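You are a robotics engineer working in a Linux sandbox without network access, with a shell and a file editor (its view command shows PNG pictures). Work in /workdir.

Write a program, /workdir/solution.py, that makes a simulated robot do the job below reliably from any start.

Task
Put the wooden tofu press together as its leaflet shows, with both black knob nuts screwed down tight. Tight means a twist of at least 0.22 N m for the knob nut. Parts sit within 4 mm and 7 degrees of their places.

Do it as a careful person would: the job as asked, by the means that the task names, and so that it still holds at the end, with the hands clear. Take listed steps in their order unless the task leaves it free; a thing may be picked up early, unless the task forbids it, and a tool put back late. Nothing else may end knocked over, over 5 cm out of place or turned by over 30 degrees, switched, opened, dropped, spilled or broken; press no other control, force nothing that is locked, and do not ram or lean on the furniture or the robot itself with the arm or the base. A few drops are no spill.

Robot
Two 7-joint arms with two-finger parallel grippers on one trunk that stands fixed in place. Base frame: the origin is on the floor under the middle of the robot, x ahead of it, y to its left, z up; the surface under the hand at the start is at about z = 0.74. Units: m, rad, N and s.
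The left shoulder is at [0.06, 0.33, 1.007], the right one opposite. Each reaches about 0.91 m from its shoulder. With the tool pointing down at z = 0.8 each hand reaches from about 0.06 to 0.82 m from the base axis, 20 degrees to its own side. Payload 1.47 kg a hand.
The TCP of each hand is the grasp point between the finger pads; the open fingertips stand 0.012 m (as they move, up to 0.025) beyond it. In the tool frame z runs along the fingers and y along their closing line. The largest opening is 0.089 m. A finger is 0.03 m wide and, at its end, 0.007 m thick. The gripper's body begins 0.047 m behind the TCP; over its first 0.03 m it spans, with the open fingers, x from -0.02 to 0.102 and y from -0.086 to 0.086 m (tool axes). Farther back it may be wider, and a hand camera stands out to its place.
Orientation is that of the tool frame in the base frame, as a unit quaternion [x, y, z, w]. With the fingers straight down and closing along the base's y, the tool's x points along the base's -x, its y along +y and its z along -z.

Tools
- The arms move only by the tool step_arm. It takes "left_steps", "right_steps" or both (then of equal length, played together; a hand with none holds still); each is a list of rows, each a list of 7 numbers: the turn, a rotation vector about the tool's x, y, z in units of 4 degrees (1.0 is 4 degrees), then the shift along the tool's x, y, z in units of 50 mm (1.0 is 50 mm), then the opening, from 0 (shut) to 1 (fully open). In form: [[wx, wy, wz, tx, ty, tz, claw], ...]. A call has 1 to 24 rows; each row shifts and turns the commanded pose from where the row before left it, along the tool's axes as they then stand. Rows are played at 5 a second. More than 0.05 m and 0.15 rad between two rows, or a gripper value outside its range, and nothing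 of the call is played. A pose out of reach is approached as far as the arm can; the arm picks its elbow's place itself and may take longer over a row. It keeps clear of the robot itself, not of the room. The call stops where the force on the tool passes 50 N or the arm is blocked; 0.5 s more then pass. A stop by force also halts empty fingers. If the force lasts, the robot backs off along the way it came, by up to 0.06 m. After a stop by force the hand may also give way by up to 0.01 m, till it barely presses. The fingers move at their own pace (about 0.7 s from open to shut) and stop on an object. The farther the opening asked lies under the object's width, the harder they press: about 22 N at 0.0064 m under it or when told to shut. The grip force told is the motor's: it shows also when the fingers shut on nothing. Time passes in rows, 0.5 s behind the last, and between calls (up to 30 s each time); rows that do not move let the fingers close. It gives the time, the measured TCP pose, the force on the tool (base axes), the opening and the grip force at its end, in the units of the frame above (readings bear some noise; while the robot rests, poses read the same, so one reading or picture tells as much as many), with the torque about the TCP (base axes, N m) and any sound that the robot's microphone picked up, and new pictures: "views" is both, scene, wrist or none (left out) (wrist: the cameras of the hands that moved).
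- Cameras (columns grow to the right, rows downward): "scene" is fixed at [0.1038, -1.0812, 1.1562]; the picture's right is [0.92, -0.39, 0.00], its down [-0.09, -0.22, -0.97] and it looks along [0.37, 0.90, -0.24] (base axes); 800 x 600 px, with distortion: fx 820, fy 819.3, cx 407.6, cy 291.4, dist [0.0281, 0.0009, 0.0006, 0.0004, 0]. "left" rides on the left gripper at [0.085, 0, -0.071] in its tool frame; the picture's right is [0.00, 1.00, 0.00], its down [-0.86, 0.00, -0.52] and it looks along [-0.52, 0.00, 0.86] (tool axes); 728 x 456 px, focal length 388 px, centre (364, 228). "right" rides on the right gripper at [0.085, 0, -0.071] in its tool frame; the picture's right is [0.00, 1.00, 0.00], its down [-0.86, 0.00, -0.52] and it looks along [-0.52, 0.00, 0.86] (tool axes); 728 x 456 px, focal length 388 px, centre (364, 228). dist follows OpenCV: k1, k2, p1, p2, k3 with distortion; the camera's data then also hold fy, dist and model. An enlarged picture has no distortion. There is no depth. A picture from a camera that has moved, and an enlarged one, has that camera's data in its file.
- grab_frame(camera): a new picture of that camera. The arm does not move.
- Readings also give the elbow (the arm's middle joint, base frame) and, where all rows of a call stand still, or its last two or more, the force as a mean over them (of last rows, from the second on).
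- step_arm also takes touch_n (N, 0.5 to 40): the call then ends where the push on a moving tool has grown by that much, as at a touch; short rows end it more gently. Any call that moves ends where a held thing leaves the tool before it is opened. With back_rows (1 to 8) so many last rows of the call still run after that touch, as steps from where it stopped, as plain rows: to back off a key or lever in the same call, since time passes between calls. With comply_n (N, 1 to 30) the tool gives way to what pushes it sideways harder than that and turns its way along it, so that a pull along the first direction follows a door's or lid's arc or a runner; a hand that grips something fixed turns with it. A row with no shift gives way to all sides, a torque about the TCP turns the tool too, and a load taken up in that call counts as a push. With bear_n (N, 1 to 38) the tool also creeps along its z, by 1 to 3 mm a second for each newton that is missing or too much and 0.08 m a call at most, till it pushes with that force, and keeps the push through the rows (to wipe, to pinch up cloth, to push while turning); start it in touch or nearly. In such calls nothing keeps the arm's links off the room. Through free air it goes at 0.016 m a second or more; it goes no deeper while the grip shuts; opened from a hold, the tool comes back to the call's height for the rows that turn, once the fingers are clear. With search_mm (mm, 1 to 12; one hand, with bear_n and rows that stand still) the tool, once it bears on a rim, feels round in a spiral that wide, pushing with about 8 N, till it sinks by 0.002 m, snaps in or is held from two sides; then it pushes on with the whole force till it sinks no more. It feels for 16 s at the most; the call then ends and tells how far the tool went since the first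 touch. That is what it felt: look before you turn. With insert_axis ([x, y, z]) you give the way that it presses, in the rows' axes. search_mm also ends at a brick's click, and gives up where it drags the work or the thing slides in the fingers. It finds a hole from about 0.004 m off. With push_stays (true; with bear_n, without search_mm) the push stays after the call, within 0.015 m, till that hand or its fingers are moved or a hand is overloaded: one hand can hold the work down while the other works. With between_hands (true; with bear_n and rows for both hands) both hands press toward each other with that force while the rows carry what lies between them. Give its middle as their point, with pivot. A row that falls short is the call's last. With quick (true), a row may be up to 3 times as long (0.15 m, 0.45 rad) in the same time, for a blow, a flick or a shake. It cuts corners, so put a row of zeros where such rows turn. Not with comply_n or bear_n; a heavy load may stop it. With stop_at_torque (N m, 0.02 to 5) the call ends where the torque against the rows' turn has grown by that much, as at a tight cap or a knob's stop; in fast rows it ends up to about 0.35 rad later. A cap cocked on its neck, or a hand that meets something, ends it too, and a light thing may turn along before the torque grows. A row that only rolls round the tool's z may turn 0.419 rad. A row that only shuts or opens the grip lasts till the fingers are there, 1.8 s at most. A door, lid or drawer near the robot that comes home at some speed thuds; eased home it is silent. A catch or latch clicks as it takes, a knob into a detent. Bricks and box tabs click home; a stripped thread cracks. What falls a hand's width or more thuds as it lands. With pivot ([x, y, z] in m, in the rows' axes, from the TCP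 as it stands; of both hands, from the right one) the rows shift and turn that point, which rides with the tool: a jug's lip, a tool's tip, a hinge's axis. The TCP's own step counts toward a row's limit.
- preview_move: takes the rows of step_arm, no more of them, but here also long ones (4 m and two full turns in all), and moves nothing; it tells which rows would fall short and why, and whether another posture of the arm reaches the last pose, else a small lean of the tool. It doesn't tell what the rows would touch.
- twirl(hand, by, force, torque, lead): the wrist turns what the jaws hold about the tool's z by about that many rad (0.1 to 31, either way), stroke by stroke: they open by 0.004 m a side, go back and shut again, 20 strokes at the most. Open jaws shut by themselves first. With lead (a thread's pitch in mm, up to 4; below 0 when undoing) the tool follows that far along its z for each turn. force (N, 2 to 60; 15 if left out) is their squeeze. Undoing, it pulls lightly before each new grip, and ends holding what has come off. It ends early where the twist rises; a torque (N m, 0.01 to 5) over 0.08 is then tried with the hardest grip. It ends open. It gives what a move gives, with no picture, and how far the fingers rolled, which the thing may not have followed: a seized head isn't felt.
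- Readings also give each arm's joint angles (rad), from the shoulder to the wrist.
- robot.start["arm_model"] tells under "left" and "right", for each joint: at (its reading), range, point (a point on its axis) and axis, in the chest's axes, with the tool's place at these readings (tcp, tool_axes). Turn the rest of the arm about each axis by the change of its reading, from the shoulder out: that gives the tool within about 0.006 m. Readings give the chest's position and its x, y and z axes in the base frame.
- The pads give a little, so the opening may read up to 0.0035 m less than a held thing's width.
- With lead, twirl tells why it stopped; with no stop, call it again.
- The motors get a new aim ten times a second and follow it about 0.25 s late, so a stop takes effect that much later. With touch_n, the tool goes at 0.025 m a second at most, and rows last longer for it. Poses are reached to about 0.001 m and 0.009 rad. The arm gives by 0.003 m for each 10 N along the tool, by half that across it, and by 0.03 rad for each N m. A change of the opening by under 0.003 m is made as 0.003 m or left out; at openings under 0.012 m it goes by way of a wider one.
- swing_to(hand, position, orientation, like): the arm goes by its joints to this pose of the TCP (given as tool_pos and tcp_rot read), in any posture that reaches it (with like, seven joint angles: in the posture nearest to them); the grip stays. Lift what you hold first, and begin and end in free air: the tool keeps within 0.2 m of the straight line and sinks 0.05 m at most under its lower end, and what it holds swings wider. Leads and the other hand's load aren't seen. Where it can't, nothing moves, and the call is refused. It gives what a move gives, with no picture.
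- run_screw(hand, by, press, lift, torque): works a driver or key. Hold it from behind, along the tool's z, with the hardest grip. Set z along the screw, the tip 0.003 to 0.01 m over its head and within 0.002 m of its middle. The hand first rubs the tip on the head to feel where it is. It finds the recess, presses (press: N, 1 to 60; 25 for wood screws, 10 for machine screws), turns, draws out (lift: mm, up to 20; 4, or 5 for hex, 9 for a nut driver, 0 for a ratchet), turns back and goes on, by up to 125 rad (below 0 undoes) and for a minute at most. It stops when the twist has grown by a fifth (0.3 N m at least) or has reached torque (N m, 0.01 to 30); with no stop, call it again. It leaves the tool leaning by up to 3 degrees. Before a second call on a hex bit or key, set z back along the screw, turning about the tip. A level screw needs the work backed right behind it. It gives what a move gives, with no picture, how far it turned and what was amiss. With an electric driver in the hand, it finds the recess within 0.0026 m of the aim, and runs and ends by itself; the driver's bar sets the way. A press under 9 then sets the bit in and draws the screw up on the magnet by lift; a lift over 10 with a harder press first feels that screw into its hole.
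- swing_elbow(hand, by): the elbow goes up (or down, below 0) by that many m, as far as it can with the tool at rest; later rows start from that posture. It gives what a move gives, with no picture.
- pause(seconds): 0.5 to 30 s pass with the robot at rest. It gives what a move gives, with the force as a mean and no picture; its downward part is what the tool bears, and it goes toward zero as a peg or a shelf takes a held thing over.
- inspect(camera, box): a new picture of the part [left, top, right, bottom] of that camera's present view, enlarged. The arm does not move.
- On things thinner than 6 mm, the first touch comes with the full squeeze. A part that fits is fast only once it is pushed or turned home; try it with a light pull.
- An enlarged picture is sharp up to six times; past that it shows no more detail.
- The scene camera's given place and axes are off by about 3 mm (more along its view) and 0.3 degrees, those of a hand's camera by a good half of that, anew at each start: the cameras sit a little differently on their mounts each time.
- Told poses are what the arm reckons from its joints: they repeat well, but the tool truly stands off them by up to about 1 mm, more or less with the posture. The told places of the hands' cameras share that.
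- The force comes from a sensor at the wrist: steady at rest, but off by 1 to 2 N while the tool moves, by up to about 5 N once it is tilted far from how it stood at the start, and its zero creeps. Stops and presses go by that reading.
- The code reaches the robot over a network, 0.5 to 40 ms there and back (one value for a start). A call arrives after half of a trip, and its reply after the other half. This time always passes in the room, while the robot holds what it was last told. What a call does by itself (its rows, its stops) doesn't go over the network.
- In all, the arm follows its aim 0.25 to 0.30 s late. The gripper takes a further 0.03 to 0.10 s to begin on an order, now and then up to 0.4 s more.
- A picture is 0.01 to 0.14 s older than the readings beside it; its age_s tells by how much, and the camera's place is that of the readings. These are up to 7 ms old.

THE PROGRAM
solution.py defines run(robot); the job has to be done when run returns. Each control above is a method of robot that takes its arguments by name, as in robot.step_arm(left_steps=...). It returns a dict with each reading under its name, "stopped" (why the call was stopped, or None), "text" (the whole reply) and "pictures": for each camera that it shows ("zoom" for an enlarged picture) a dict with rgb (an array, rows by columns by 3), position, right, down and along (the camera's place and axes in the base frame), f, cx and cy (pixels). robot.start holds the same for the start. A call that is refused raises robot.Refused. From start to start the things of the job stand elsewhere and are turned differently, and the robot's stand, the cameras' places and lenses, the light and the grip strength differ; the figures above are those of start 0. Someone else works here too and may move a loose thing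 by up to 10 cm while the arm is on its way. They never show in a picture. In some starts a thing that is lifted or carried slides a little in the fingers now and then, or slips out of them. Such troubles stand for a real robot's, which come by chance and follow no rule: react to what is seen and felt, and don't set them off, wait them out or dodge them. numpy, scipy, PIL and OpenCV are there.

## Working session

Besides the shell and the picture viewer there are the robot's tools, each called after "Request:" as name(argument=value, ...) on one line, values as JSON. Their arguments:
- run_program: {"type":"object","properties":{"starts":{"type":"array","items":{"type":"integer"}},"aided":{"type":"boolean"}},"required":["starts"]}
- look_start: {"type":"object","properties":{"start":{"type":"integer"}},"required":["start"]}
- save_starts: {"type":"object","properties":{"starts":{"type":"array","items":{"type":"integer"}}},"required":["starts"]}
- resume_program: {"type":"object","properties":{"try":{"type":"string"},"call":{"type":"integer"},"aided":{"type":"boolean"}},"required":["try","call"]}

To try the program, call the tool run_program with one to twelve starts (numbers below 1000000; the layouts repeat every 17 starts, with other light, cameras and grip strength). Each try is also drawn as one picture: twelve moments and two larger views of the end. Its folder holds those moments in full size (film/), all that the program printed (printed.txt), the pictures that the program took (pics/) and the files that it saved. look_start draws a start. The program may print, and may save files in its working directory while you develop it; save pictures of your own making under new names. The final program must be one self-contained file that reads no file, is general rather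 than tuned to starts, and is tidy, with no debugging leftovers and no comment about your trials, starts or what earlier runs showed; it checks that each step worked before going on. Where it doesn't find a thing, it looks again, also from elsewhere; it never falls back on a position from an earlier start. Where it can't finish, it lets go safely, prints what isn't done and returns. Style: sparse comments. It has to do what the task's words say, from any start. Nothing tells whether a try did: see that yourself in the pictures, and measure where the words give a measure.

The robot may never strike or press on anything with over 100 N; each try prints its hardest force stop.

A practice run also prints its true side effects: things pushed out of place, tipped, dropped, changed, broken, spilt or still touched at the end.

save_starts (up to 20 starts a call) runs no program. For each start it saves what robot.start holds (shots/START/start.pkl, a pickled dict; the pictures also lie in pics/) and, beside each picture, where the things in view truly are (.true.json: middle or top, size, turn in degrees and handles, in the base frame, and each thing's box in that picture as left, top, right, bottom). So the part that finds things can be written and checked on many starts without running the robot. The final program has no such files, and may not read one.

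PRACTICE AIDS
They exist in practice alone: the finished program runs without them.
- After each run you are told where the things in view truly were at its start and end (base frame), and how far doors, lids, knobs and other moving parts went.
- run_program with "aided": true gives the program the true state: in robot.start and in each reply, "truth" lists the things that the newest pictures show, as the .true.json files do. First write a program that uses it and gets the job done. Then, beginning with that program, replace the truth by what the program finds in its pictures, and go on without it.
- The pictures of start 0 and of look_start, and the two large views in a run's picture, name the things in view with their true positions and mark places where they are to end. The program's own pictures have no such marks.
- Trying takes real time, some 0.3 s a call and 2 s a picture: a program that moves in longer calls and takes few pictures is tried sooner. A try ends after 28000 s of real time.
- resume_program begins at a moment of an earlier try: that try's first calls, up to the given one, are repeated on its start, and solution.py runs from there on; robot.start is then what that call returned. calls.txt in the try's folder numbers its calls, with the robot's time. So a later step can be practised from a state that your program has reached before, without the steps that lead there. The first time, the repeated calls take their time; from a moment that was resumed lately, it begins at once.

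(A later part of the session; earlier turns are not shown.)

```bash
cd /workdir && cat src/g_scene.py
```

```text
# ---------------------------------------------------------------- what stands where

FREE = (0.02, 0.02, 0.01, 0.03, 0.03, 0.3)
SLIDING = (0.01, 0.01, 0.003, 0.004, 0.004, 0.1)
SEATED = (2 * MM, 2 * MM, 3 * MM, 0.03, 0.03, 0.03)
TURNING = (3 * MM, 3 * MM, MM, 0.005, 0.005, 0.1)
RESTING = (0.02, 0.02, 1.5 * MM, 0.002, 0.002, 0.5)
CERTAIN, SURE, LIKELY, FAINT = 0.82, 0.74, 0.58, 0.42


class Thing:
    """seat: its place on the base, once it is in; lost: it has to be looked for; found: it has been, from close by."""

    def __init__(self, kind, T, found=False):
        self.kind, self.T, self.found = kind, T, found
        self.seat, self.tight, self.lost = None, False, False

    @property
    def middle(self):
        return apply(self.T, self.kind.middle)


def calibrate(hand, views, base):
    """Finds how the camera sits on the hand from pictures of the base taken all round."""
    for _ in range(2):
        fits = [(view, fit(BASE.shape, base, [view], (), FREE, (5, 2.5, 1.2, 0.7))) for view in views]
        seen = [(view.tool, inv(view.tool @ hand.camera_fix) @ f.T) for view, f in fits if f.score > 0.6]
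        if len(seen) < 3:
            raise Trouble('the base is not clear in the pictures')

        def misfit(x):
            errors = [inv(base @ flat_pose(*x[6:], 0)) @ tool @ nudge(x[:6]) @ T for tool, T in seen]
            errors = [np.r_[E[:3, 3] / (0.35 * MM), turn_vector(E[:3, :3]) / (0.08 * DEG)] for E in errors]
            return np.concatenate([*errors, x[:3] / (2 * MM), x[3:6] / 0.003])

        x = least_squares(misfit, np.zeros(9), x_scale=MM).x
        hand.camera_fix, base = nudge(x[:6]), base @ flat_pose(*x[6:], 0)
    return base


def settled(kind, T, rest):
    """The pose rest, slid and turned along the table to where T is."""
    spin = 0 if kind.round and abs(rest[2, 2]) > 0.9 else spin_of(T[:3, :3] @ rest[:3, :3].T)
    middle = apply(rest, kind.middle)
    return shifted(swung(rest, middle, Z * spin), (apply(T, kind.middle) - middle) * (1, 1, 0))


def squared(kind, T, within):
    """T with one of its axes set plumb, if that takes less than the angle given."""
    if kind.round:
        T = T @ about(Z, np.arctan2(T[2, 1], T[2, 0]) / DEG)
    up = max((*T[:3, :3].T, *-T[:3, :3].T), key=lambda axis: axis[2])
    angle = np.arccos(min(up[2], 1))
    return swung(T, apply(T, kind.middle), unit(np.cross(up, Z)) * angle) if angle < within else T


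def lowest(kind, T):
    return apply(T, kind.shape.skin)[:, 2].min()


def fallen(kind, T):
    """Where a part that is let go at T comes to rest: one that leans falls upright over its lowest edge."""
    if not 0.4 < T[2, 2] < 0.99:
        return T
    skin = apply(T, kind.shape.skin)
    return swung(T, skin[skin[:, 2].argmin()], unit(np.cross(T[:3, 2], Z)) * np.arccos(T[2, 2]))


def levelled(kind, T):
    """T set right down on the table or a holder, if it nearly lies there."""
    T = squared(kind, T, 3 * DEG)
    drop = min(TABLE + np.array([0, 9, RACK_TOP]) * MM - lowest(kind, T), key=abs)
    return shifted(T, drop * Z) if drop > -3 * MM else T


class Scene:
    def __init__(self):
        self.things, self.base, self.leaflet, self.holders = [], None, [], []
        self.clutter, self.area, self.bare = np.zeros((3, *MAP.size), np.uint8)

    def of(self, kind):
        return [thing for thing in self.things if thing.kind is kind]

    def seated(self, kind):
        return [thing for thing in self.of(kind) if thing.seat is not None]

    def wanting(self):
        return [kind for kind in STEPS if len(self.seated(kind)) < kind.count]

    def free_seats(self, kind):
        return {k: seat for k, seat in enumerate(kind.seats) if k not in [thing.seat for thing in self.of(kind)]}

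    def shapes(self, *without):
        return [(thing.kind.shape, thing.T) for thing in self.things if thing not in without]

    def bulk(self, *without):
        return self.shapes(*without) + self.leaflet

    def heights(self, *without):
        return Heights(self.bulk(*without) + self.holders, self.clutter)

    def occluders(self, thing, T):
        near = [(shape, S) for shape, S in self.shapes(thing) if norm(S[:2, 3] - T[:2, 3]) < 0.3]
        racked = thing.kind in (SIDE, END) and T[2, 2] > 0.99 and abs(T[2, 3] - TABLE - thing.kind.floor) < 3 * MM
        return near + [(SLOT, T)] * int(racked)

    def fit(self, thing, views, T, loose=RESTING, **options):
        """Fits the thing near T. loose holds for level axes through its middle."""
        frame = pose(apply(T, thing.kind.middle), turn(Z * spin_of(T)))
        within = inv(frame) @ T
        found = fit(Group([(thing.kind.shape, within)]), frame, views, self.occluders(thing, T), loose, **options)
        return found._replace(T=found.T @ within)

    def move_base(self, T):
        before, self.base.T = self.base.T, flat_pose(*T[:2, 3], yaw_of(T))
        for thing in self.things:
            if thing.seat is not None:
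                thing.T = self.base.T @ inv(before) @ thing.T

    def press(self):
        """The base and all that stands on it as one shape, and those things."""
        members = [t for t in self.things if t is self.base or t.seat is not None and t.kind is not NUT]
        return Group([(thing.kind.shape, inv(self.base.T) @ thing.T) for thing in members]), members

    def follow_press(self, views):
        """Finds the base again by all that stands on it. Gives its pose as these pictures show it."""
        press, members = self.press()
        known, others = self.base.T, self.shapes(*members)
        whole = Fit(known, 0, 0)
        across = [flat_pose(0, y * MM, yaw * DEG, 0) for yaw in (0, -4, 4) for y in (0, -9, 9)]
        along = [pose(k * x * MM * X) for x in range(3, 25, 3) for k in (-1, 1)]
        for offsets, reaches in ((across, (5, 2.5, 1.2)), (along, (2.5, 1.2))):
            for guess in [whole.T @ offset for offset in offsets]:
                if whole.score < SURE:
                    found = fit(press, guess, views, others, SLIDING, reaches)
                    whole = max(whole, found, key=lambda f: f.score - 2 * apart(f.T, known)[0])
        self.move_base(whole.T)
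        base = self.fit(self.base, views, whole.T, (MM, MM, 1.5 * MM, 0.003, 0.003, 0.01), reaches=(2.5, 1.2), scan=2)
        self.note('base', whole.score, base.score, base.seen)
        self.move_base(base.T if base.score > LIKELY else known)
        if base.score <= LIKELY:
            raise Trouble('the base is not where it was seen')
        return base.T

    def follow_nut(self, nut, view, T):
        """Finds a nut again that has been turned on its rod, and perhaps pushed along with the press."""
        best = Fit(T, -1, 0)
        for x, y, angle in itertools.product((0, -4, 4, -8, 8), (0, -4, 4, -8, 8), (0, 20, 40)):
            if best.score < SURE + 0.04 * (x == y == 0):
                found = self.fit(nut, [view], T @ flat_pose(x * MM, y * MM, angle * DEG, 0), TURNING, scan=2)
                best = max(best, found, key=lambda f: f.score)
        return best

    def seat_of(self, kind, T):
        """The seat that a part at T is in, or None."""
        leeway = {END: 7, NUT: 8}.get(kind, 4) * MM
        for k, seat in enumerate(kind.seats):
            off = inv(self.base.T @ seat) @ T
            shift = apply(off, kind.middle) - kind.middle + 4 * MM * Z * (kind is NUT)
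            tipped = min(np.arccos(np.clip(off[2, 2] * twin[2, 2], -1, 1)) for twin in kind.twins)
            turned = 0 if kind.folds > 2 else min(apart(off, twin)[1] for twin in kind.twins)
            level = abs(off[2, 0]) * kind.half[0] < 3.5 * MM
            if norm(shift[:2]) < 4 * MM and abs(shift[2]) < leeway and max(tipped, turned) < 0.1 and level:
                return k
        return None

    def fit_at_seat(self, thing, views, seat):
        """The fit of the thing in the seat at that pose, unless it fits clearly better stuck on the way in."""
        found = self.fit(thing, views, seat, SEATED, scan=3)
        if found.score > 0.9:
            return found
        stuck = [self.fit(thing, views, seat @ off, SEATED, scan=3) for off in thing.kind.stuck]
        return max([found] + [f for f in stuck if f.score > found.score + 0.08 and f.seen > found.seen / 2],
                   key=lambda f: f.score)

    def misplaced(self, things, views):
        """Those of the things that the pictures don't show in their seats, with their fits."""
        try:
            change = self.follow_press(views) @ inv(self.base.T)
        except Trouble:
            change = np.eye(4)
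        for thing in things:
            found = self.fit_at_seat(thing, views, change @ self.base.T @ thing.kind.seats[thing.seat])
            self.note('seated', thing, found, change @ self.base.T @ thing.kind.seats[thing.seat])
            if found.score < LIKELY or self.seat_of(thing.kind, inv(change) @ found.T) != thing.seat:
                yield thing, found._replace(T=inv(change) @ found.T)

    def merit(self, thing, views, T):
        """How surely the pictures show the thing at T."""
        kind, others, rated = thing.kind, self.occluders(thing, T), []
        for view in views:
            way = view.camera[:3, 3] - apply(T, kind.middle)
            seen = len(visible_edges(view, kind.shape, T, others)[0])
            rated.append((seen * (seen > 30) * unit(way)[2] ** 4 / norm(way) ** 3, view))
        rated = [pair for pair in sorted(rated, key=first, reverse=True)[:3] if pair[0] > 0]
        if not rated:
            return 0.0
        weights, views = zip(*rated)
        fits = [self.fit(thing, [view], T, [1.5 * MM] * 3 + [0.006] * 3, reaches=(3, 1.5, 0.7)) for view in views]
        merit = np.average([f.score for f in fits], weights=weights)
        merit -= 0.5 * max(0.5 - colour_match(kind, T, views, others), 0)
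        return merit - 0.5 * max(0.8 - bare_round(kind.shape, T, views, self.bulk(thing)), 0)

    def collides(self, thing, T):
        skin = thing.kind.shape.skin
        return any(shape.holds(apply(inv(S) @ T, skin), -3 * MM) for shape, S in self.shapes(thing))

    def refined(self, thing, views, T):
        """Merit and pose of the thing, slid and turned along the table from T."""
        kind, found = thing.kind, []
        for guess in (T, swung(T, apply(T, kind.middle), Z * np.pi))[:1 + (kind is SIDE and T[2, 2] > 0.99)]:
            fitted = self.fit(thing, views, guess, scan=3 * (len(views) == 1)).T
            found.append((self.merit(thing, views, fitted), settled(kind, fitted, guess)))
        return max(found, key=first)

    def candidates(self, kind, views):
        """Merits and poses of the places where the pictures may show such a part as it is laid out, the best first."""
        guesses = Search(views, WORK, self.bulk()).best(kind, pose((TABLE + kind.floor) * Z), yaw_range(kind), kind.count + 3)
        return sorted((self.refined(Thing(kind, None), views, T) for _, T in guesses), key=first, reverse=True)

    def guesses(self, kind, views, grid, count):
        """Poses that the edges in the pictures suggest for a part that stands, or for a round one that lies."""
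        search, lying = Search(views, grid, self.bulk()), pose((TABLE + kind.half[0]) * Z) @ about(Y, 90)
        found = search.best(kind, pose((TABLE + kind.floor) * Z), yaw_range(kind), count)
        return [T for _, T in found + (search.best(kind, lying, yaw_range(kind, False), count) if kind.round else [])]

    def spots(self, kind, views):
        """Where a part may be, and how likely that is."""
        likely = Evidence(kind, views, Grid(0.3, 0.92, -0.5, 0.52, 5 * MM), self).likely(5, (0.06, np.pi))
        rated = [self.refined(Thing(kind, None), views, T) for T in self.guesses(kind, views, WORK, 3)]
        found = [(score, apply(T, kind.middle)) for score, T in likely + [(2 * merit - 1, T) for merit, T in rated]]
        return [(score, spot) for score, spot in found if score > 0.15 and self.bare[MAP.cells(spot)]]

    def locate(self, kind, views, spot):
        """Merit and pose of a part near the spot, however it lies."""
        bounds = np.repeat(spot[:2], 2) + (-0.15, 0.15, -0.15, 0.15)
        evidence = Evidence(kind, views, Grid(*bounds, 3 * MM), self)
        thing, loose, found = Thing(kind, None), [0.006] * 3 + [0.2] * 3, [(0.0, None)]
        heights = self.heights()

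        def afloat(T):
            return np.interp(heights.air_under(apply(T, kind.shape.skin)), (2.5 * MM, 10 * MM), (0, 0.3))

        guesses = [T for _, T in evidence.likely(10, (7 * MM, 0.2))] + self.guesses(kind, views, Grid(*bounds), 2)
        guesses = [self.fit(thing, views, T, loose, reaches=(8, 4, 2)) for T in guesses]
        fits = [max((self.fit(thing, views, guess.T @ twin, loose, reaches=(5, 2.5, 1.2, 0.8)) for twin in kind.lookalikes),
                    key=lambda f: weight(f) - afloat(f.T) * f.seen) for guess in sorted(guesses, key=weight)[-5:]]
        fits += [self.fit_at_seat(thing, views, self.base.T @ seat) for seat in self.free_seats(kind).values()
                 if norm(apply(self.base.T, seat[:3, 3])[:2] - spot[:2]) < 0.08]
        for fitted in fits:
            T = levelled(kind, fitted.T)
            if apply(T, kind.middle)[0] > 0.3 and (not self.collides(thing, T) or self.seat_of(kind, T) in self.free_seats(kind)):
                colour = evidence.rate(np.array([T @ pose(kind.middle)]))[0]
                merit = min(self.merit(thing, views, T), fitted.score + 0.1)
                found.append((merit + 0.2 * min(colour, 0.5) - afloat(fitted.T), T))
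        return max(found, key=first)

    def find_leaflet(self, views):
        behind = apply(self.base.T, BASE.shape.skin)[:, 0].max()
        search = Search(views, Grid(behind - 0.04, behind + 0.2, -0.35, 0.45), self.shapes())
        guesses = search.best(LEAFLET, pose(TABLE * Z), np.arange(-110, -69) * DEG, 5)
        loose = (0.02, 0.02, 1.5 * MM, 0.02, 0.02, 0.5)
        T = max((fit(LEAFLET.shape, T, views, self.shapes(), loose, (8, 4, 2)) for _, T in guesses), key=lambda f: f.score).T
        self.leaflet = [(LEAFLET_BULK, flat_pose(*T[:2, 3], yaw_of(T)))]

    def find_holders(self, views):
        search = Search(views, WORK)
        for kind in HOLDERS:
            guesses = [T for _, T in search.best(kind, pose(TABLE * Z), yaw_range(kind), 4)]
            guesses += [flat_pose(*thing.T[:2, 3], yaw_of(thing.T)) for thing in self.of(SIDE) if thing.seat is None]
            merit, T = max((self.refined(Thing(kind, None), views, T) for T in guesses), key=first)
            self.note('holders', merit)
            if merit > (LIKELY if any(shape is kind.shape for shape, _ in self.holders) else FAINT):
                self.holders = [(shape, S) for shape, S in self.holders if shape is not kind.shape] + [(kind.shape, T)]

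    def map_table(self, views):
        """Marks the area between the parts, the bare top round it, and the coloured things that are not parts."""
        MAP.fill(self.area, np.vstack([apply(T, shape.skin) for shape, T in self.shapes() + self.holders]), 1)
        odd, grey, seen = 0, 0, 0
        for view in views:
            image, valid = MAP.warp(view, TABLE + 0.006, self.bulk() + self.holders, 5)
            off = np.abs(tints(image) - view.hand.table_tint)
            odd = odd + (valid & (off[..., :2] > (0.2, 0.09)).any(2))
            grey, seen = grey + (valid & (off < (0.06, 0.04, 0.5)).all(2)), seen + valid
        clutter = cv2.morphologyEx((odd > 0.6 * seen).astype(np.uint8), cv2.MORPH_OPEN, np.ones((3, 3)))
        self.clutter = cv2.dilate(cv2.morphologyEx(clutter, cv2.MORPH_CLOSE, np.ones((13, 13))), np.ones((5, 5)))
        patches = ndimage.label(ndimage.binary_opening((grey > 0.5 * seen) | (self.area > 0), iterations=6))[0]
        top = ndimage.binary_fill_holes(patches == np.bincount(patches[self.area > 0]).argmax())
        self.bare = top & (self.clutter == 0) | (self.area > 0)

    def stop_overs(self, thing, rests):
        """Poses for the thing on the freest places of the table, standing as in one of the rests."""
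        if not rests:
            return []
        kind, heights, places, poses = thing.kind, self.heights(thing), MAP.points(0), []
        room = ndimage.distance_transform_edt((heights.top < TABLE + MM) & (self.clutter == 0)) * MAP.step
        room = np.minimum(room, 2 * ndimage.distance_transform_edt(self.area) * MAP.step) * (places[..., 0] < 0.72)
        for _ in range(9):
            x, y, _ = spot = places[np.unravel_index(room.argmax(), room.shape)]
            room[norm(places - spot, axis=2) < 0.07] = 0
            for rest, yaw in itertools.product(rests, np.arange(0, 360, 30) * DEG):
                T = flat_pose(x, y, yaw) @ pose(-rest[:3, :3] @ kind.middle, rest[:3, :3])
                poses.append(shifted(T, (TABLE - lowest(kind, T)) * Z))
        skins = spread(np.array(poses), kind.shape.skin) + 6 * MM * Z
        fitting = (heights.cost(skins) < 1) & self.area[MAP.cells(skins)].all(1)
        return list(itertools.compress(poses, fitting))

    def note(self, *args):
        pass
```

```bash
cd /workdir && cat src/h_job.py
```

```text
# ---------------------------------------------------------------- the job

FINDING_ORDER = (BAR, DRAIN, SIDE, END, LID, SLEEVE, BLOCK, NUT)
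OUTLOOKS = (((0.52, 0.24), (0.78, 0.24)), ((0.46, 0.13), (0.72, 0.33)), ((0.48, 0.35), (0.74, 0.13)))
WATCHED = np.array([0.68, 0.06, TABLE + 0.1])
ATTEMPTS, FAIR_COST = 14, 30


class Job:
    def __init__(self, robot):
        self.robot, self.hands = robot, [Hand(robot, side) for side in ('left', 'right')]
        self.scene, self.avoided, self.outlooks = Scene(), [], itertools.cycle(OUTLOOKS)
        self.surveyed, self.lost = False, []

    # moving about and looking

    def travel(self, hand, goal, opening=None):
        for other in self.hands:
            if other is not hand and not other.parked:
                self.park(other)
        hand.parked = False
        up, across, down = best_way(hand, goal, opening, self.scene.heights(hand.load))
        hand.follow(up, 3)
        hand.straighten()
        hand.opening = opening or hand.opening
        hand.follow(across, 3)
        hand.straighten()
        hand.follow(down, 2, **({'touch_n': GUARD} if goal[2, 3] < TABLE + 0.25 else {}))

    def park(self, hand):
        hand.parked = True
        self.travel(hand, hand.watching(WATCHED), WIDEST)
        hand.parked = True

    def look_at(self, point, earlier=()):
        """A close picture of the point, from another side than the earlier pictures."""
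        heights, options = self.scene.heights(), []
        for hand, distance, tilt, roll in itertools.product(self.hands, (0.24, 0.3), (0, 15, 30, 45), (0, -1, 1, -2, 2)):
            T = hand.facing(point, distance, tilt * DEG, roll)
            eye = apply(T, MOUNT[:3, 3])
            hidden = any(shape.hides(apply(inv(S), eye), apply(inv(S), [point + 0.03 * unit(eye - point)]), 0)[0]
                         for shape, S in self.scene.shapes())
            cost = (0.3 * hand.strain(T) + 3 * heights.cost(apply(T, hand_shape(WIDEST, WIDEST).skin)) + 10 * distance
                    + 8 * (1 - unit(eye - point)[2]) + 0.5 * hand.parked + 3 * hidden
                    + sum(3 * np.exp(-np.square(norm(eye - view.camera[:3, 3]) / 0.08)) for view in earlier))
            options.append((cost, hand, T))
        cost, hand, T = min(options, key=lambda option: option[0])
        if cost == np.inf:
            raise Trouble('no place to look from')
        self.travel(hand, T, WIDEST)
        return hand.look()

    def look_round(self, point, count, earlier=()):
        views = list(earlier)
        for _ in range(count):
            views.append(self.look_at(point, views))
        return views

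    def overview(self):
        views, places = [], next(self.outlooks)
        for hand in self.hands:
            for x, y in places:
                self.travel(hand, hand.facing(np.array([x, 0.03 + y * hand.outward, TABLE]), 0.42, 31 * DEG), WIDEST)
                views.append(hand.look())
        return views

    def survey(self):
        for hand in self.hands:
            hand.go(hand.within_reach(shifted(hand.T, max(1.06 - hand.T[2, 3], 0) * Z)))
        views = self.overview()
        for hand in self.hands:
            hand.table_tint = table_tint([view for view in views if view.hand is hand])
        scene = self.scene = Scene()
        scene.base = Thing(BASE, scene.candidates(BASE, views)[0][1])
        scene.things.append(scene.base)
        for hand in self.hands[::-1]:
            for roll in (-135, -45, 45, 135):
                poses = [hand.facing(apply(scene.base.T, 0.02 * Z), 0.31, tilt * DEG, roll * DEG)
                         for tilt in range(0, 45, 5)]
                self.travel(hand, min(poses, key=hand.strain))
                views.append(hand.look())
            scene.base.T = calibrate(hand, views[-4:], scene.base.T)
        scene.find_leaflet(views)
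        for _ in range(2):
            for kind in FINDING_ORDER:
                self.find_laid_out(kind, views)
            if all(len(scene.of(kind)) == kind.count for kind in STEPS):
                break
            views += self.overview()
        scene.find_holders(views)
        scene.map_table(views)
        self.surveyed = True

    def find_laid_out(self, kind, views):
        scene = self.scene
        for merit, T in scene.candidates(kind, views) if len(scene.of(kind)) < kind.count else ():
            thing = Thing(kind, T)
            if len(scene.of(kind)) == kind.count or scene.collides(thing, T):
                continue
            if FAINT < merit < SURE:
                views.append(self.look_at(thing.middle))
                merit, thing.T = scene.refined(thing, views[-1:], T)
            if merit > LIKELY:
                scene.things.append(thing)

    def find_again(self, kind, views, last):
        """Looks for a part that may lie anyhow, where the pictures suggest it and where it was last."""
        scene, visited, best = self.scene, [], (0.0, None)
        spots = scene.spots(kind, views) + [(0.4, np.r_[point[:2], TABLE + 0.02]) for point in last]
        self.note('spots', kind.name, *[(round(float(s), 2), *(p * 1e3).round().tolist()) for s, p in spots])
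        for _, spot in sorted(spots, key=first, reverse=True):
            if best[0] > CERTAIN or len(visited) > 3 or any(norm((spot - other)[:2]) < 0.06 for other in visited):
                continue
            visited.append(spot)
            close = self.look_round(spot, 3)
            merit, T = scene.locate(kind, close, spot)
            self.note('located', kind, merit, T)
            if merit > FAINT and (merit < CERTAIN or norm(apply(T, kind.middle) - spot) > 0.06):
                spot = apply(T, kind.middle)
                merit, T = scene.locate(kind, self.look_round(spot, 2, close), spot)
                self.note('located', kind, merit, T)
            best = max(best, (merit, T), key=first)
        if best[0] < SURE - 0.05:
            return False
        scene.things.append(Thing(kind, best[1], found=True))
        scene.things[-1].seat = scene.seat_of(kind, best[1])
        return True

    def refresh(self):
        """Looks over the whole table again."""
        scene = self.scene
        self.lost += [thing for thing in scene.things if thing.lost]
        scene.things = [thing for thing in scene.things if not thing.lost]
        views = self.overview()
        try:
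            scene.follow_press(views)
        except Trouble:
            self.find_press(views)
        for thing in [thing for thing in scene.things if thing.seat is None and not thing.found and thing is not scene.base]:
            merit, T = scene.refined(thing, views, thing.T)
            if merit < SURE:
                merit, T = scene.refined(thing, [self.look_at(thing.middle)], thing.T)
                self.note('doubt', thing.kind.name, merit)
            if merit < LIKELY:
                scene.things.remove(thing)
                self.lost.append(thing)
        scene.find_holders(views)
        for kind in STEPS:
            last = [thing.middle for thing in self.lost if thing.kind is kind][-kind.count:]
            while len(scene.of(kind)) < kind.count and self.find_again(kind, views, last):
                pass
        self.check(self.look_round(apply(scene.base.T, 0.04 * Z), 1))

    def find_press(self, views):
        scene = self.scene
        T = Scene().candidates(BASE, views)[0][1]
        scene.move_base(min((T @ twin for twin in BASE.twins), key=lambda T: apart(T, scene.base.T)[1]))
        scene.follow_press(self.look_round(scene.base.middle, 2))

    # taking and placing

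    def take(self, thing, plan):
        scene, hand, grip, name = self.scene, plan.hand, plan.grip, thing.kind.name
        grasp = leaned(plan.start @ grip.T, plan.lean)
        self.travel(hand, hand.within_reach(shifted(grasp, 2 * LIFT * plan.way)), grip.gap)
        merit, T = scene.refined(thing, [hand.look()], plan.start)
        there = merit > LIKELY and np.less(apart(T, plan.start), (8 * MM, 8 * DEG)).all()
        if not there and not thing.found:
            thing.lost = True
            raise Lost(f'the {name} is not where it was seen')
        thing.T, thing.found = T if there else plan.start, False
        grasp = leaned(thing.T @ grip.T, plan.lean)
        hand.go(shifted(grasp, LIFT * plan.way))
        if hand.feel(grasp[:3, 3] - hand.T[:3, 3], step=3 * MM) and apart(hand.T, grasp)[0] > 3 * MM:
            thing.lost = True
            raise Trouble(f'the fingers met something above the {name}')
        if not hand.close_on(grip.width):
            thing.lost = True
            hand.open(grip.gap)
            raise Trouble(f'the fingers did not close on the {name}')
        held = inv(hand.T) @ thing.T
        slid = (apply(held, thing.kind.middle) - apply(inv(grip.T), thing.kind.middle)) * (1, 0, 1)
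        hand.load, hand.grip, thing.seat = thing, grip._replace(T=inv(shifted(inv(grip.T), slid))), None
        self.note('gripped', hand, slid)
        hand.play(between(hand.T, shifted(hand.T, LIFT * way_up(grasp)), 8 * MM))

    def side_views(self, hand, base):
        """The load as the parked hand sees it, in the tool's frame. The base, which stands at base, lines both up."""
        scene, other = self.scene, next(other for other in self.hands if other is not hand)
        body = (hand_shape(hand.grip.width, hand.grip.width), hand.T)
        press, members = scene.press()
        view = other.zoom_on(apply(base, BASE.shape.skin))
        found = fit(press, base, [view], scene.shapes(*members) + [body], [3 * MM] * 3 + [0.002] * 3, scan=2)
        self.note('side', found, base)
        if found.score < LIKELY:
            return []
        view = other.zoom_on(apply(hand.load.T, hand.load.kind.shape.skin)).moved(base @ inv(found.T))
        view.fingers = Group([(shape, inv(view.tool) @ T) for shape, T in scene.shapes(hand.load) + [body]])
        return [view.moved(inv(hand.T))]

    def held_pose(self, hand, views):
        """Where the load sits in the hand, by views in the tool's frame. It can only slide and turn between the pads."""
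        shape, taken = hand.load.kind.shape, inv(hand.grip.T)
        across = np.abs(taken[1, :3]) > 0.7
        loose = np.r_[np.where(across, MM, 6 * MM), np.where(across, 0.1, 0.008)]
        fits = [fit(shape, taken, views, (), loose, reaches, 3) for reaches in ((), (4, 2))]
        fits.append(fit(shape, taken, views, (), loose, (), 3, shifted(taken, -4 * MM * hand.T[2, :3])))
        best = max(fits, key=lambda found: found.score)
        if best.score < 0.8:
            slips = itertools.product(np.arange(-2, 3) * 0.008, [0], np.arange(4) * 0.008, [0], np.arange(-11, 12) * 0.15, [0])
            whole = views[:1] + [view for view in views if view.hand is not hand]
            rough = sorted((fit(shape, nudge(slip) @ taken, whole, (), loose) for slip in slips), key=weight)
            slipped = [fit(shape, found.T, views, (), loose, (2,), 3) for found in rough[-6:]]
            best = max([best] + [found for found in slipped if found.score > best.score + 0.06], key=weight)
        self.note('held', hand, fits, best, taken)
        if best.score > LIKELY and np.less(apart(best.T, taken), (0.015, 0.2)).all():
            return best.T
        hand.grip = hand.grip._replace(T=inv(best.T if best.score > LIKELY else taken))
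        raise Trouble(f'the {hand.load.kind.name} sits askew in the fingers')

    def seat_seen(self, view, kind, place):
        """The place on the base as this picture shows it."""
        scene = self.scene
        base = scene.follow_press([view])
        if kind is not BLOCK:
            return base @ place
        lid = scene.of(LID)[0]
        T = base @ inv(scene.base.T) @ lid.T
        peg = scene.fit(lid, [view], T, (2 * MM, 2 * MM, MM, 0.005, 0.005, 0.02), scan=2)
        return shifted(base @ place, apply(peg.T, 0.05 * Z) - apply(T, 0.05 * Z))

    def aim(self, hand, place, offset, attempt):
        """Brings the load just over its place. Gives how it sits in the hand, and that place."""
        scene, thing, kind = self.scene, hand.load, hand.load.kind
        over = shifted(scene.base.T @ place @ hand.grip.T, (kind.mouth + HOVER) * Z)
        heights, skin = scene.heights(thing), hand.skin()
        asides = [hand.within_reach(shifted(over, 9 * MM * (x * over[:3, 0] + y * over[:3, 1]) * (1, 1, 0) + z * Z))
                  for z in (8 * MM, 20 * MM) for x in (-1, 1) for y in (-1, 1)]
        self.travel(hand, sorted(asides, key=lambda T: heights.cost(apply(T, skin)))[attempt % 2])
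        view = hand.look()
        thing.T = hand.T @ inv(hand.grip.T)
        earlier = [v.moved(inv(hand.T)) for v in (view, *hand.close_ups(view))]
        if kind not in (SLEEVE, NUT):  # from the side, these don't stand out
            earlier += self.side_views(hand, scene.follow_press([view]))
        for look in range(4):
            view = hand.look() if look else view
            held = self.held_pose(hand, earlier + [view.moved(inv(hand.T))] * look) if look < 2 else held
            thing.T = hand.T @ held
            seat = self.seat_seen(view, kind, place)
            if kind.folds > 2:
                seat = swung(seat, seat[:3, 3], Z * spin_of(thing.T[:3, :3] @ seat[:3, :3].T))
            goal = shifted(seat, (kind.mouth + HOVER) * seat[:3, 2] * np.sign(seat[2, 2]) + offset)
            miss = norm((apply(goal, kind.shape.skin) - apply(thing.T, kind.shape.skin))[:, :2], axis=1).max()
            self.note('miss', miss * 1e3)
            if miss > 0.6 * MM:
                hand.go(goal @ inv(held))
            if look and miss < 1.5 * MM:
                break
        return held, seat

    def lower(self, hand, held, seat):
        """Lowers the load, gently where it meets the press. Gives None once it is in, else where it landed."""
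        kind, free = hand.load.kind, (hand.force, hand.torque)

        def left():
            return apply(hand.T @ held, kind.middle)[2] - apply(seat, kind.middle)[2]

        def sink(to, force, step):
            return left() > to and hand.feel((to - left()) * Z, force, step)

        stopped = sink(kind.mouth + 3 * MM, 4, 2.5 * MM) or sink(kind.mouth - 3.5 * MM, 2.5, 0.6 * MM)
        self.note('mouth', left() * 1e3, stopped)
        if stopped and left() > kind.mouth + 4 * MM:
            return np.zeros(3)
        if stopped and left() > kind.home:
            hand.play([shifted(hand.T, -2 * MM * Z)] * 4)
            force, torque = hand.force - free[0], hand.torque - free[1]
            below = (apply(hand.T @ held, kind.shape.skin)[:, 2].min() - hand.T[2, 3]) * Z
            lever = np.cross(Z, torque - np.cross(below, force)) / max(force[2], 1)
            landed = apply(inv(hand.T @ held), hand.T[:3, 3] + lever + below)
            allowed = min(0.25 / (norm(lever) + 1e-6), 7) - force[2]
            self.note('landed', left() * 1e3, force, landed * 1e3, allowed)
            if kind is END or force[2] > 1.5 and allowed < 1 or sink(kind.mouth - 3.5 * MM, max(allowed, 2.5), 0.5 * MM):
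                return None if left() < kind.home else landed
        if kind in (END, BAR):  # these slide the last bit by themselves: pushed, they lever a board over or jam
            sink(kind.home - 7 * MM, 6, 3 * MM)
        elif not sink(3 * MM, 6, 3 * MM) or not sink(3 * MM, 10, MM):
            sink(-3.5 * MM, 4, MM)
        self.note('down', left() * 1e3)
        return None if left() < kind.home else np.zeros(3)

    def insert(self, hand, place):
        """Lowers the load into its place on the base and lets go."""
        thing, kind, offset = hand.load, hand.load.kind, np.zeros(3)
        for attempt in range(7):
            held, seat = self.aim(hand, place, offset, attempt)
            hover = hand.T
            landed = self.lower(hand, held, seat)
            if landed is None:
                hand.release()
                thing.T = self.scene.base.T @ place
                return
            missed = (apply(hand.T @ held, kind.middle) - apply(seat, kind.middle)) * (1, 1, 0)
            rim = np.sign(landed) * (np.abs(landed) > kind.rim) * (1, 1, 0)
            if rim.any():
                offset = (offset + missed) / 2 - seat[:3, :3] @ rim * 1.1 * MM
            else:
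                offset = seat[:3, :3] @ turn(Z * (attempt * 2.4)) @ Y * 1.2 * MM * (attempt > 0)
            self.note('retry', offset * 1e3)
            hand.go(shifted(hand.T, (hover[2, 3] - hand.T[2, 3]) * Z))
        raise Trouble(f'the {kind.name} does not go in')

    def check(self, views, new=None):
        """Makes sure that the new part sits in its place, and the boards too as long as they stand open."""
        scene = self.scene
        boards = [] if scene.seated(BAR) else scene.seated(SIDE) + scene.seated(END)
        things = dict.fromkeys([new] * bool(new) + boards)
        for thing in [thing for thing, found in scene.misplaced(things, views) if thing is new or found.seen > 30]:
            for _, found in scene.misplaced([thing], self.look_round(thing.middle, 2)):
                stuck = found.score > 0.65
                thing.seat, thing.T, thing.found, thing.lost = None, found.T, stuck, not stuck
                raise Lost(f'the {thing.kind.name} does not sit in its place')

    def take_out(self, thing):
        """Stands a part that is in the way of an earlier one on the table."""
        plan = self.plan(thing, thing.T, [self.scene.stop_overs(thing, [np.eye(4)]), [thing.T]], np.inf)
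        if not plan:
            raise Trouble(f'the {thing.kind.name} does not come out again')
        self.take(thing, plan)
        self.put_down(plan.hand, plan.goal)

    def put_down(self, hand, goal):
        """Stands the load on the table."""
        thing = hand.load
        self.travel(hand, hand.within_reach(shifted(goal @ hand.grip.T, LIFT * Z)))
        view = hand.look()
        with suppress(Trouble):
            views = [v.moved(inv(hand.T)) for v in (view, *hand.close_ups(view))]
            hand.grip = hand.grip._replace(T=inv(self.held_pose(hand, views)))
        hand.go(shifted(goal @ hand.grip.T, HOVER * Z))
        hand.feel(-2 * HOVER * Z, 2.5, MM)
        self.note('stood', lowest(thing.kind, hand.T @ inv(hand.grip.T)) * 1e3 - 740)
        hand.release()
        thing.T = fallen(thing.kind, goal)

    def put_away(self, hand):
        """Frees the hand by standing its load on a free place."""
        thing, grip, kind = hand.load, hand.grip, hand.load.kind
        heights, skin = self.scene.heights(thing), hand_shape(grip.width, grip.gap).skin
        for rests in ([np.eye(4)], kind.tipped, [squared(kind, hand.T @ inv(grip.T), np.pi)]):
            goals = self.scene.stop_overs(thing, [rest @ twin for rest in rests for twin in kind.twins[:4]])
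            costs = [hand.strain(T @ grip.T) + heights.cost(apply(T @ grip.T, skin)) for T in goals]
            if min(costs, default=np.inf) < np.inf:
                return self.put_down(hand, goals[np.argmin(costs)])
        raise Trouble(f'no free place for the {kind.name}')

    def plan(self, thing, T, stages, bound):
        """The first move of a chain that takes the thing from T through one pose of each stage."""
        kind, goals, heights = thing.kind, stages[0], self.scene.heights(thing)
        rise = LIFT if stages[1:] else kind.mouth + HOVER
        for _ in range(3):
            plan = best_plan(kind, T, goals, rise, heights, self.hands, self.avoided, bound)
            if plan is None or not stages[1:] or self.plan(thing, fallen(kind, plan.goal), stages[1:], bound):
                return plan
            goals = [G for G in goals if np.greater(apart(G, plan.goal), (0.1, 40 * DEG)).any()]
        return None

    def detour(self, thing, seats):
        """The first move for a part that no one grip takes to a seat."""
        kind = thing.kind
        upright, tipped, as_is = (self.scene.stop_overs(thing, rests) for rests in
                                  ([np.eye(4)], kind.tipped, [squared(kind, thing.T, np.pi)]))
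        chains = [[upright], [tipped], [tipped, upright], [as_is], [as_is, upright], [as_is, tipped],
                  [as_is, tipped, upright]]
        for bound, chain in itertools.product((FAIR_COST, np.inf), chains):
            plan = self.plan(thing, thing.T, chain + [seats], bound)
            if plan:
                return plan
        thing.lost = True
        raise Trouble(f'the {kind.name} lies where neither hand can take it')

    def install(self, kind):
        """Puts one part of that kind in, or stands it where it can be gripped better."""
        scene = self.scene
        for end in scene.seated(END) * (kind is SIDE):
            self.take_out(end)
        twins = [about(Z, angle) for angle in range(0, 360, 15)] if kind is NUT else kind.twins
        seats = {k: [scene.base.T @ seat @ twin for twin in twins] for k, seat in scene.free_seats(kind).items()}
        plans = {(thing, k): self.plan(thing, thing.T, [seats[k]], FAIR_COST)
                 for thing in scene.of(kind) if thing.seat is None for k in seats}
        if not plans:
            raise Trouble(f'one {kind.name} is missing')
        costs = {pair: plan.cost if plan else FAIR_COST for pair, plan in plans.items()}
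        totals = {(thing, k): sum(costs[other, j] for other, j in costs if (other is thing) == (j == k))
                  for thing, k in costs}
        thing, k = min(costs, key=lambda pair: (not pair[0].found, totals[pair], costs[pair]))
        plan = plans[thing, k] or self.detour(thing, sum(seats.values(), []))
        self.note('plan', thing, k if plans[thing, k] else 'aside', plan)
        hand, place = plan.hand, inv(scene.base.T) @ plan.goal
        try:
            self.take(thing, plan)
            if not plans[thing, k]:
                return self.put_down(hand, plan.goal)
            self.insert(hand, place)
        except Trouble as trouble:
            if not isinstance(trouble, Lost):
                self.avoided.append((hand, (plan.goal if hand.load else plan.start) @ plan.grip.T))
            raise
        thing.seat = k
        self.check([hand.look()], thing)

    # screwing down

    def tighten(self, nut):
        scene = self.scene
        scene.follow_press([self.look_at(apply(scene.base.T, 0.04 * Z))])
        wrench = Wrench(nut.T, scene.base.T[2, 3] + BAR_TOP * MM, scene.heights(nut), self.hands)
        hand, turned = wrench.hand, 0
        self.note('strokes', hand.side, np.arccos(-wrench.grip.T[2, 2]) / DEG, wrench.low / DEG, wrench.high / DEG)
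        self.travel(hand, shifted(wrench.at(wrench.high), LIFT * Z), wrench.grip.gap)
        for stroke in range(70):
            seen = scene.follow_nut(nut, hand.look(), wrench.T)
            self.note('nut', seen, wrench.T, turned)
            if seen.score < LIKELY or turned > 10 * 2 * np.pi:
                break
            scene.move_base(shifted(scene.base.T, seen.T[:3, 3] - nut.T[:3, 3]))
            wrench.T = nut.T = flat_pose(*seen.T[:2, 3], yaw_of(seen.T), seen.T[2, 3])
            start = wrench.high + 0.1 - (wrench.high + 0.1 - yaw_of(wrench.T)) % (SIXTH / 2)
            if not stroke:
                hand.go(shifted(wrench.at(start), LIFT * Z))
                if hand.feel(-LIFT * Z) and apart(hand.T, wrench.at(start))[0] > 3 * MM:
                    break
            wrench.swing(start)
            twist, slipped = wrench.stroke()
            self.note('stroke', twist, slipped, wrench)
            turned += start - wrench.angle
            if twist > (TIGHT_ENOUGH if slipped else TIGHT):
                nut.tight = wrench.T[2, 3] < wrench.bottom + 3 * MM
                break
            wrench.swing(wrench.high)
        hand.rise(LIFT)
        if not nut.tight:
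            self.check([hand.look()], nut)
            raise Trouble('the knob nut did not get tight')

    # the whole job

    def assemble(self):
        scene = self.scene
        for _ in range(30):
            if scene.wanting():
                self.install(scene.wanting()[0])
        if scene.wanting():
            raise Trouble(f'the {scene.wanting()[0].name} is not in yet')
        for nut in scene.of(NUT):
            if not nut.tight:
                self.tighten(nut)

    def free_hands(self):
        for hand in self.hands:
            if hand.load:
                try:
                    hand.rise(LIFT)
                    self.put_away(hand)
                except Trouble:
                    if hand.load:
                        hand.load.lost = True
                        hand.feel(-0.3 * Z, 3)
                        hand.release()
            if hand.T[2, 3] < TABLE + 0.2:
                hand.open(max(hand.opening, hand.gap + 2 * PLAY))
                hand.rise(TABLE + 0.2 - hand.T[2, 3])
            if abs(hand.joints[2]) > 1.2 and hand.T[2, 3] > TABLE + 0.17:
                hand.swing_to(hand.watching(WATCHED))

    def work(self):
        for attempt in range(ATTEMPTS):
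            try:
                if self.surveyed:
                    self.refresh()
                else:
                    self.survey()
                self.assemble()
                break
            except (Trouble, self.robot.Refused) as trouble:
                print(f'Trouble: {trouble}')
                with suppress(Trouble):
                    self.free_hands()
        for hand in self.hands:
            with suppress(Trouble):
                self.park(hand)
        self.report()

    def report(self):
        scene = self.scene
        left = [f'{kind.count - len(scene.seated(kind))} {kind.name} to put in' for kind in scene.wanting()]
        loose = NUT.count - sum(nut.tight for nut in scene.of(NUT))
        if loose:
            left.append(f'{loose} knob nut to tighten')
        print('Not done: ' + ', '.join(left) if left else 'The press is together and both knob nuts are tight.')

    def note(self, *args):
        pass


def run(robot):
    Job(robot).work()
```

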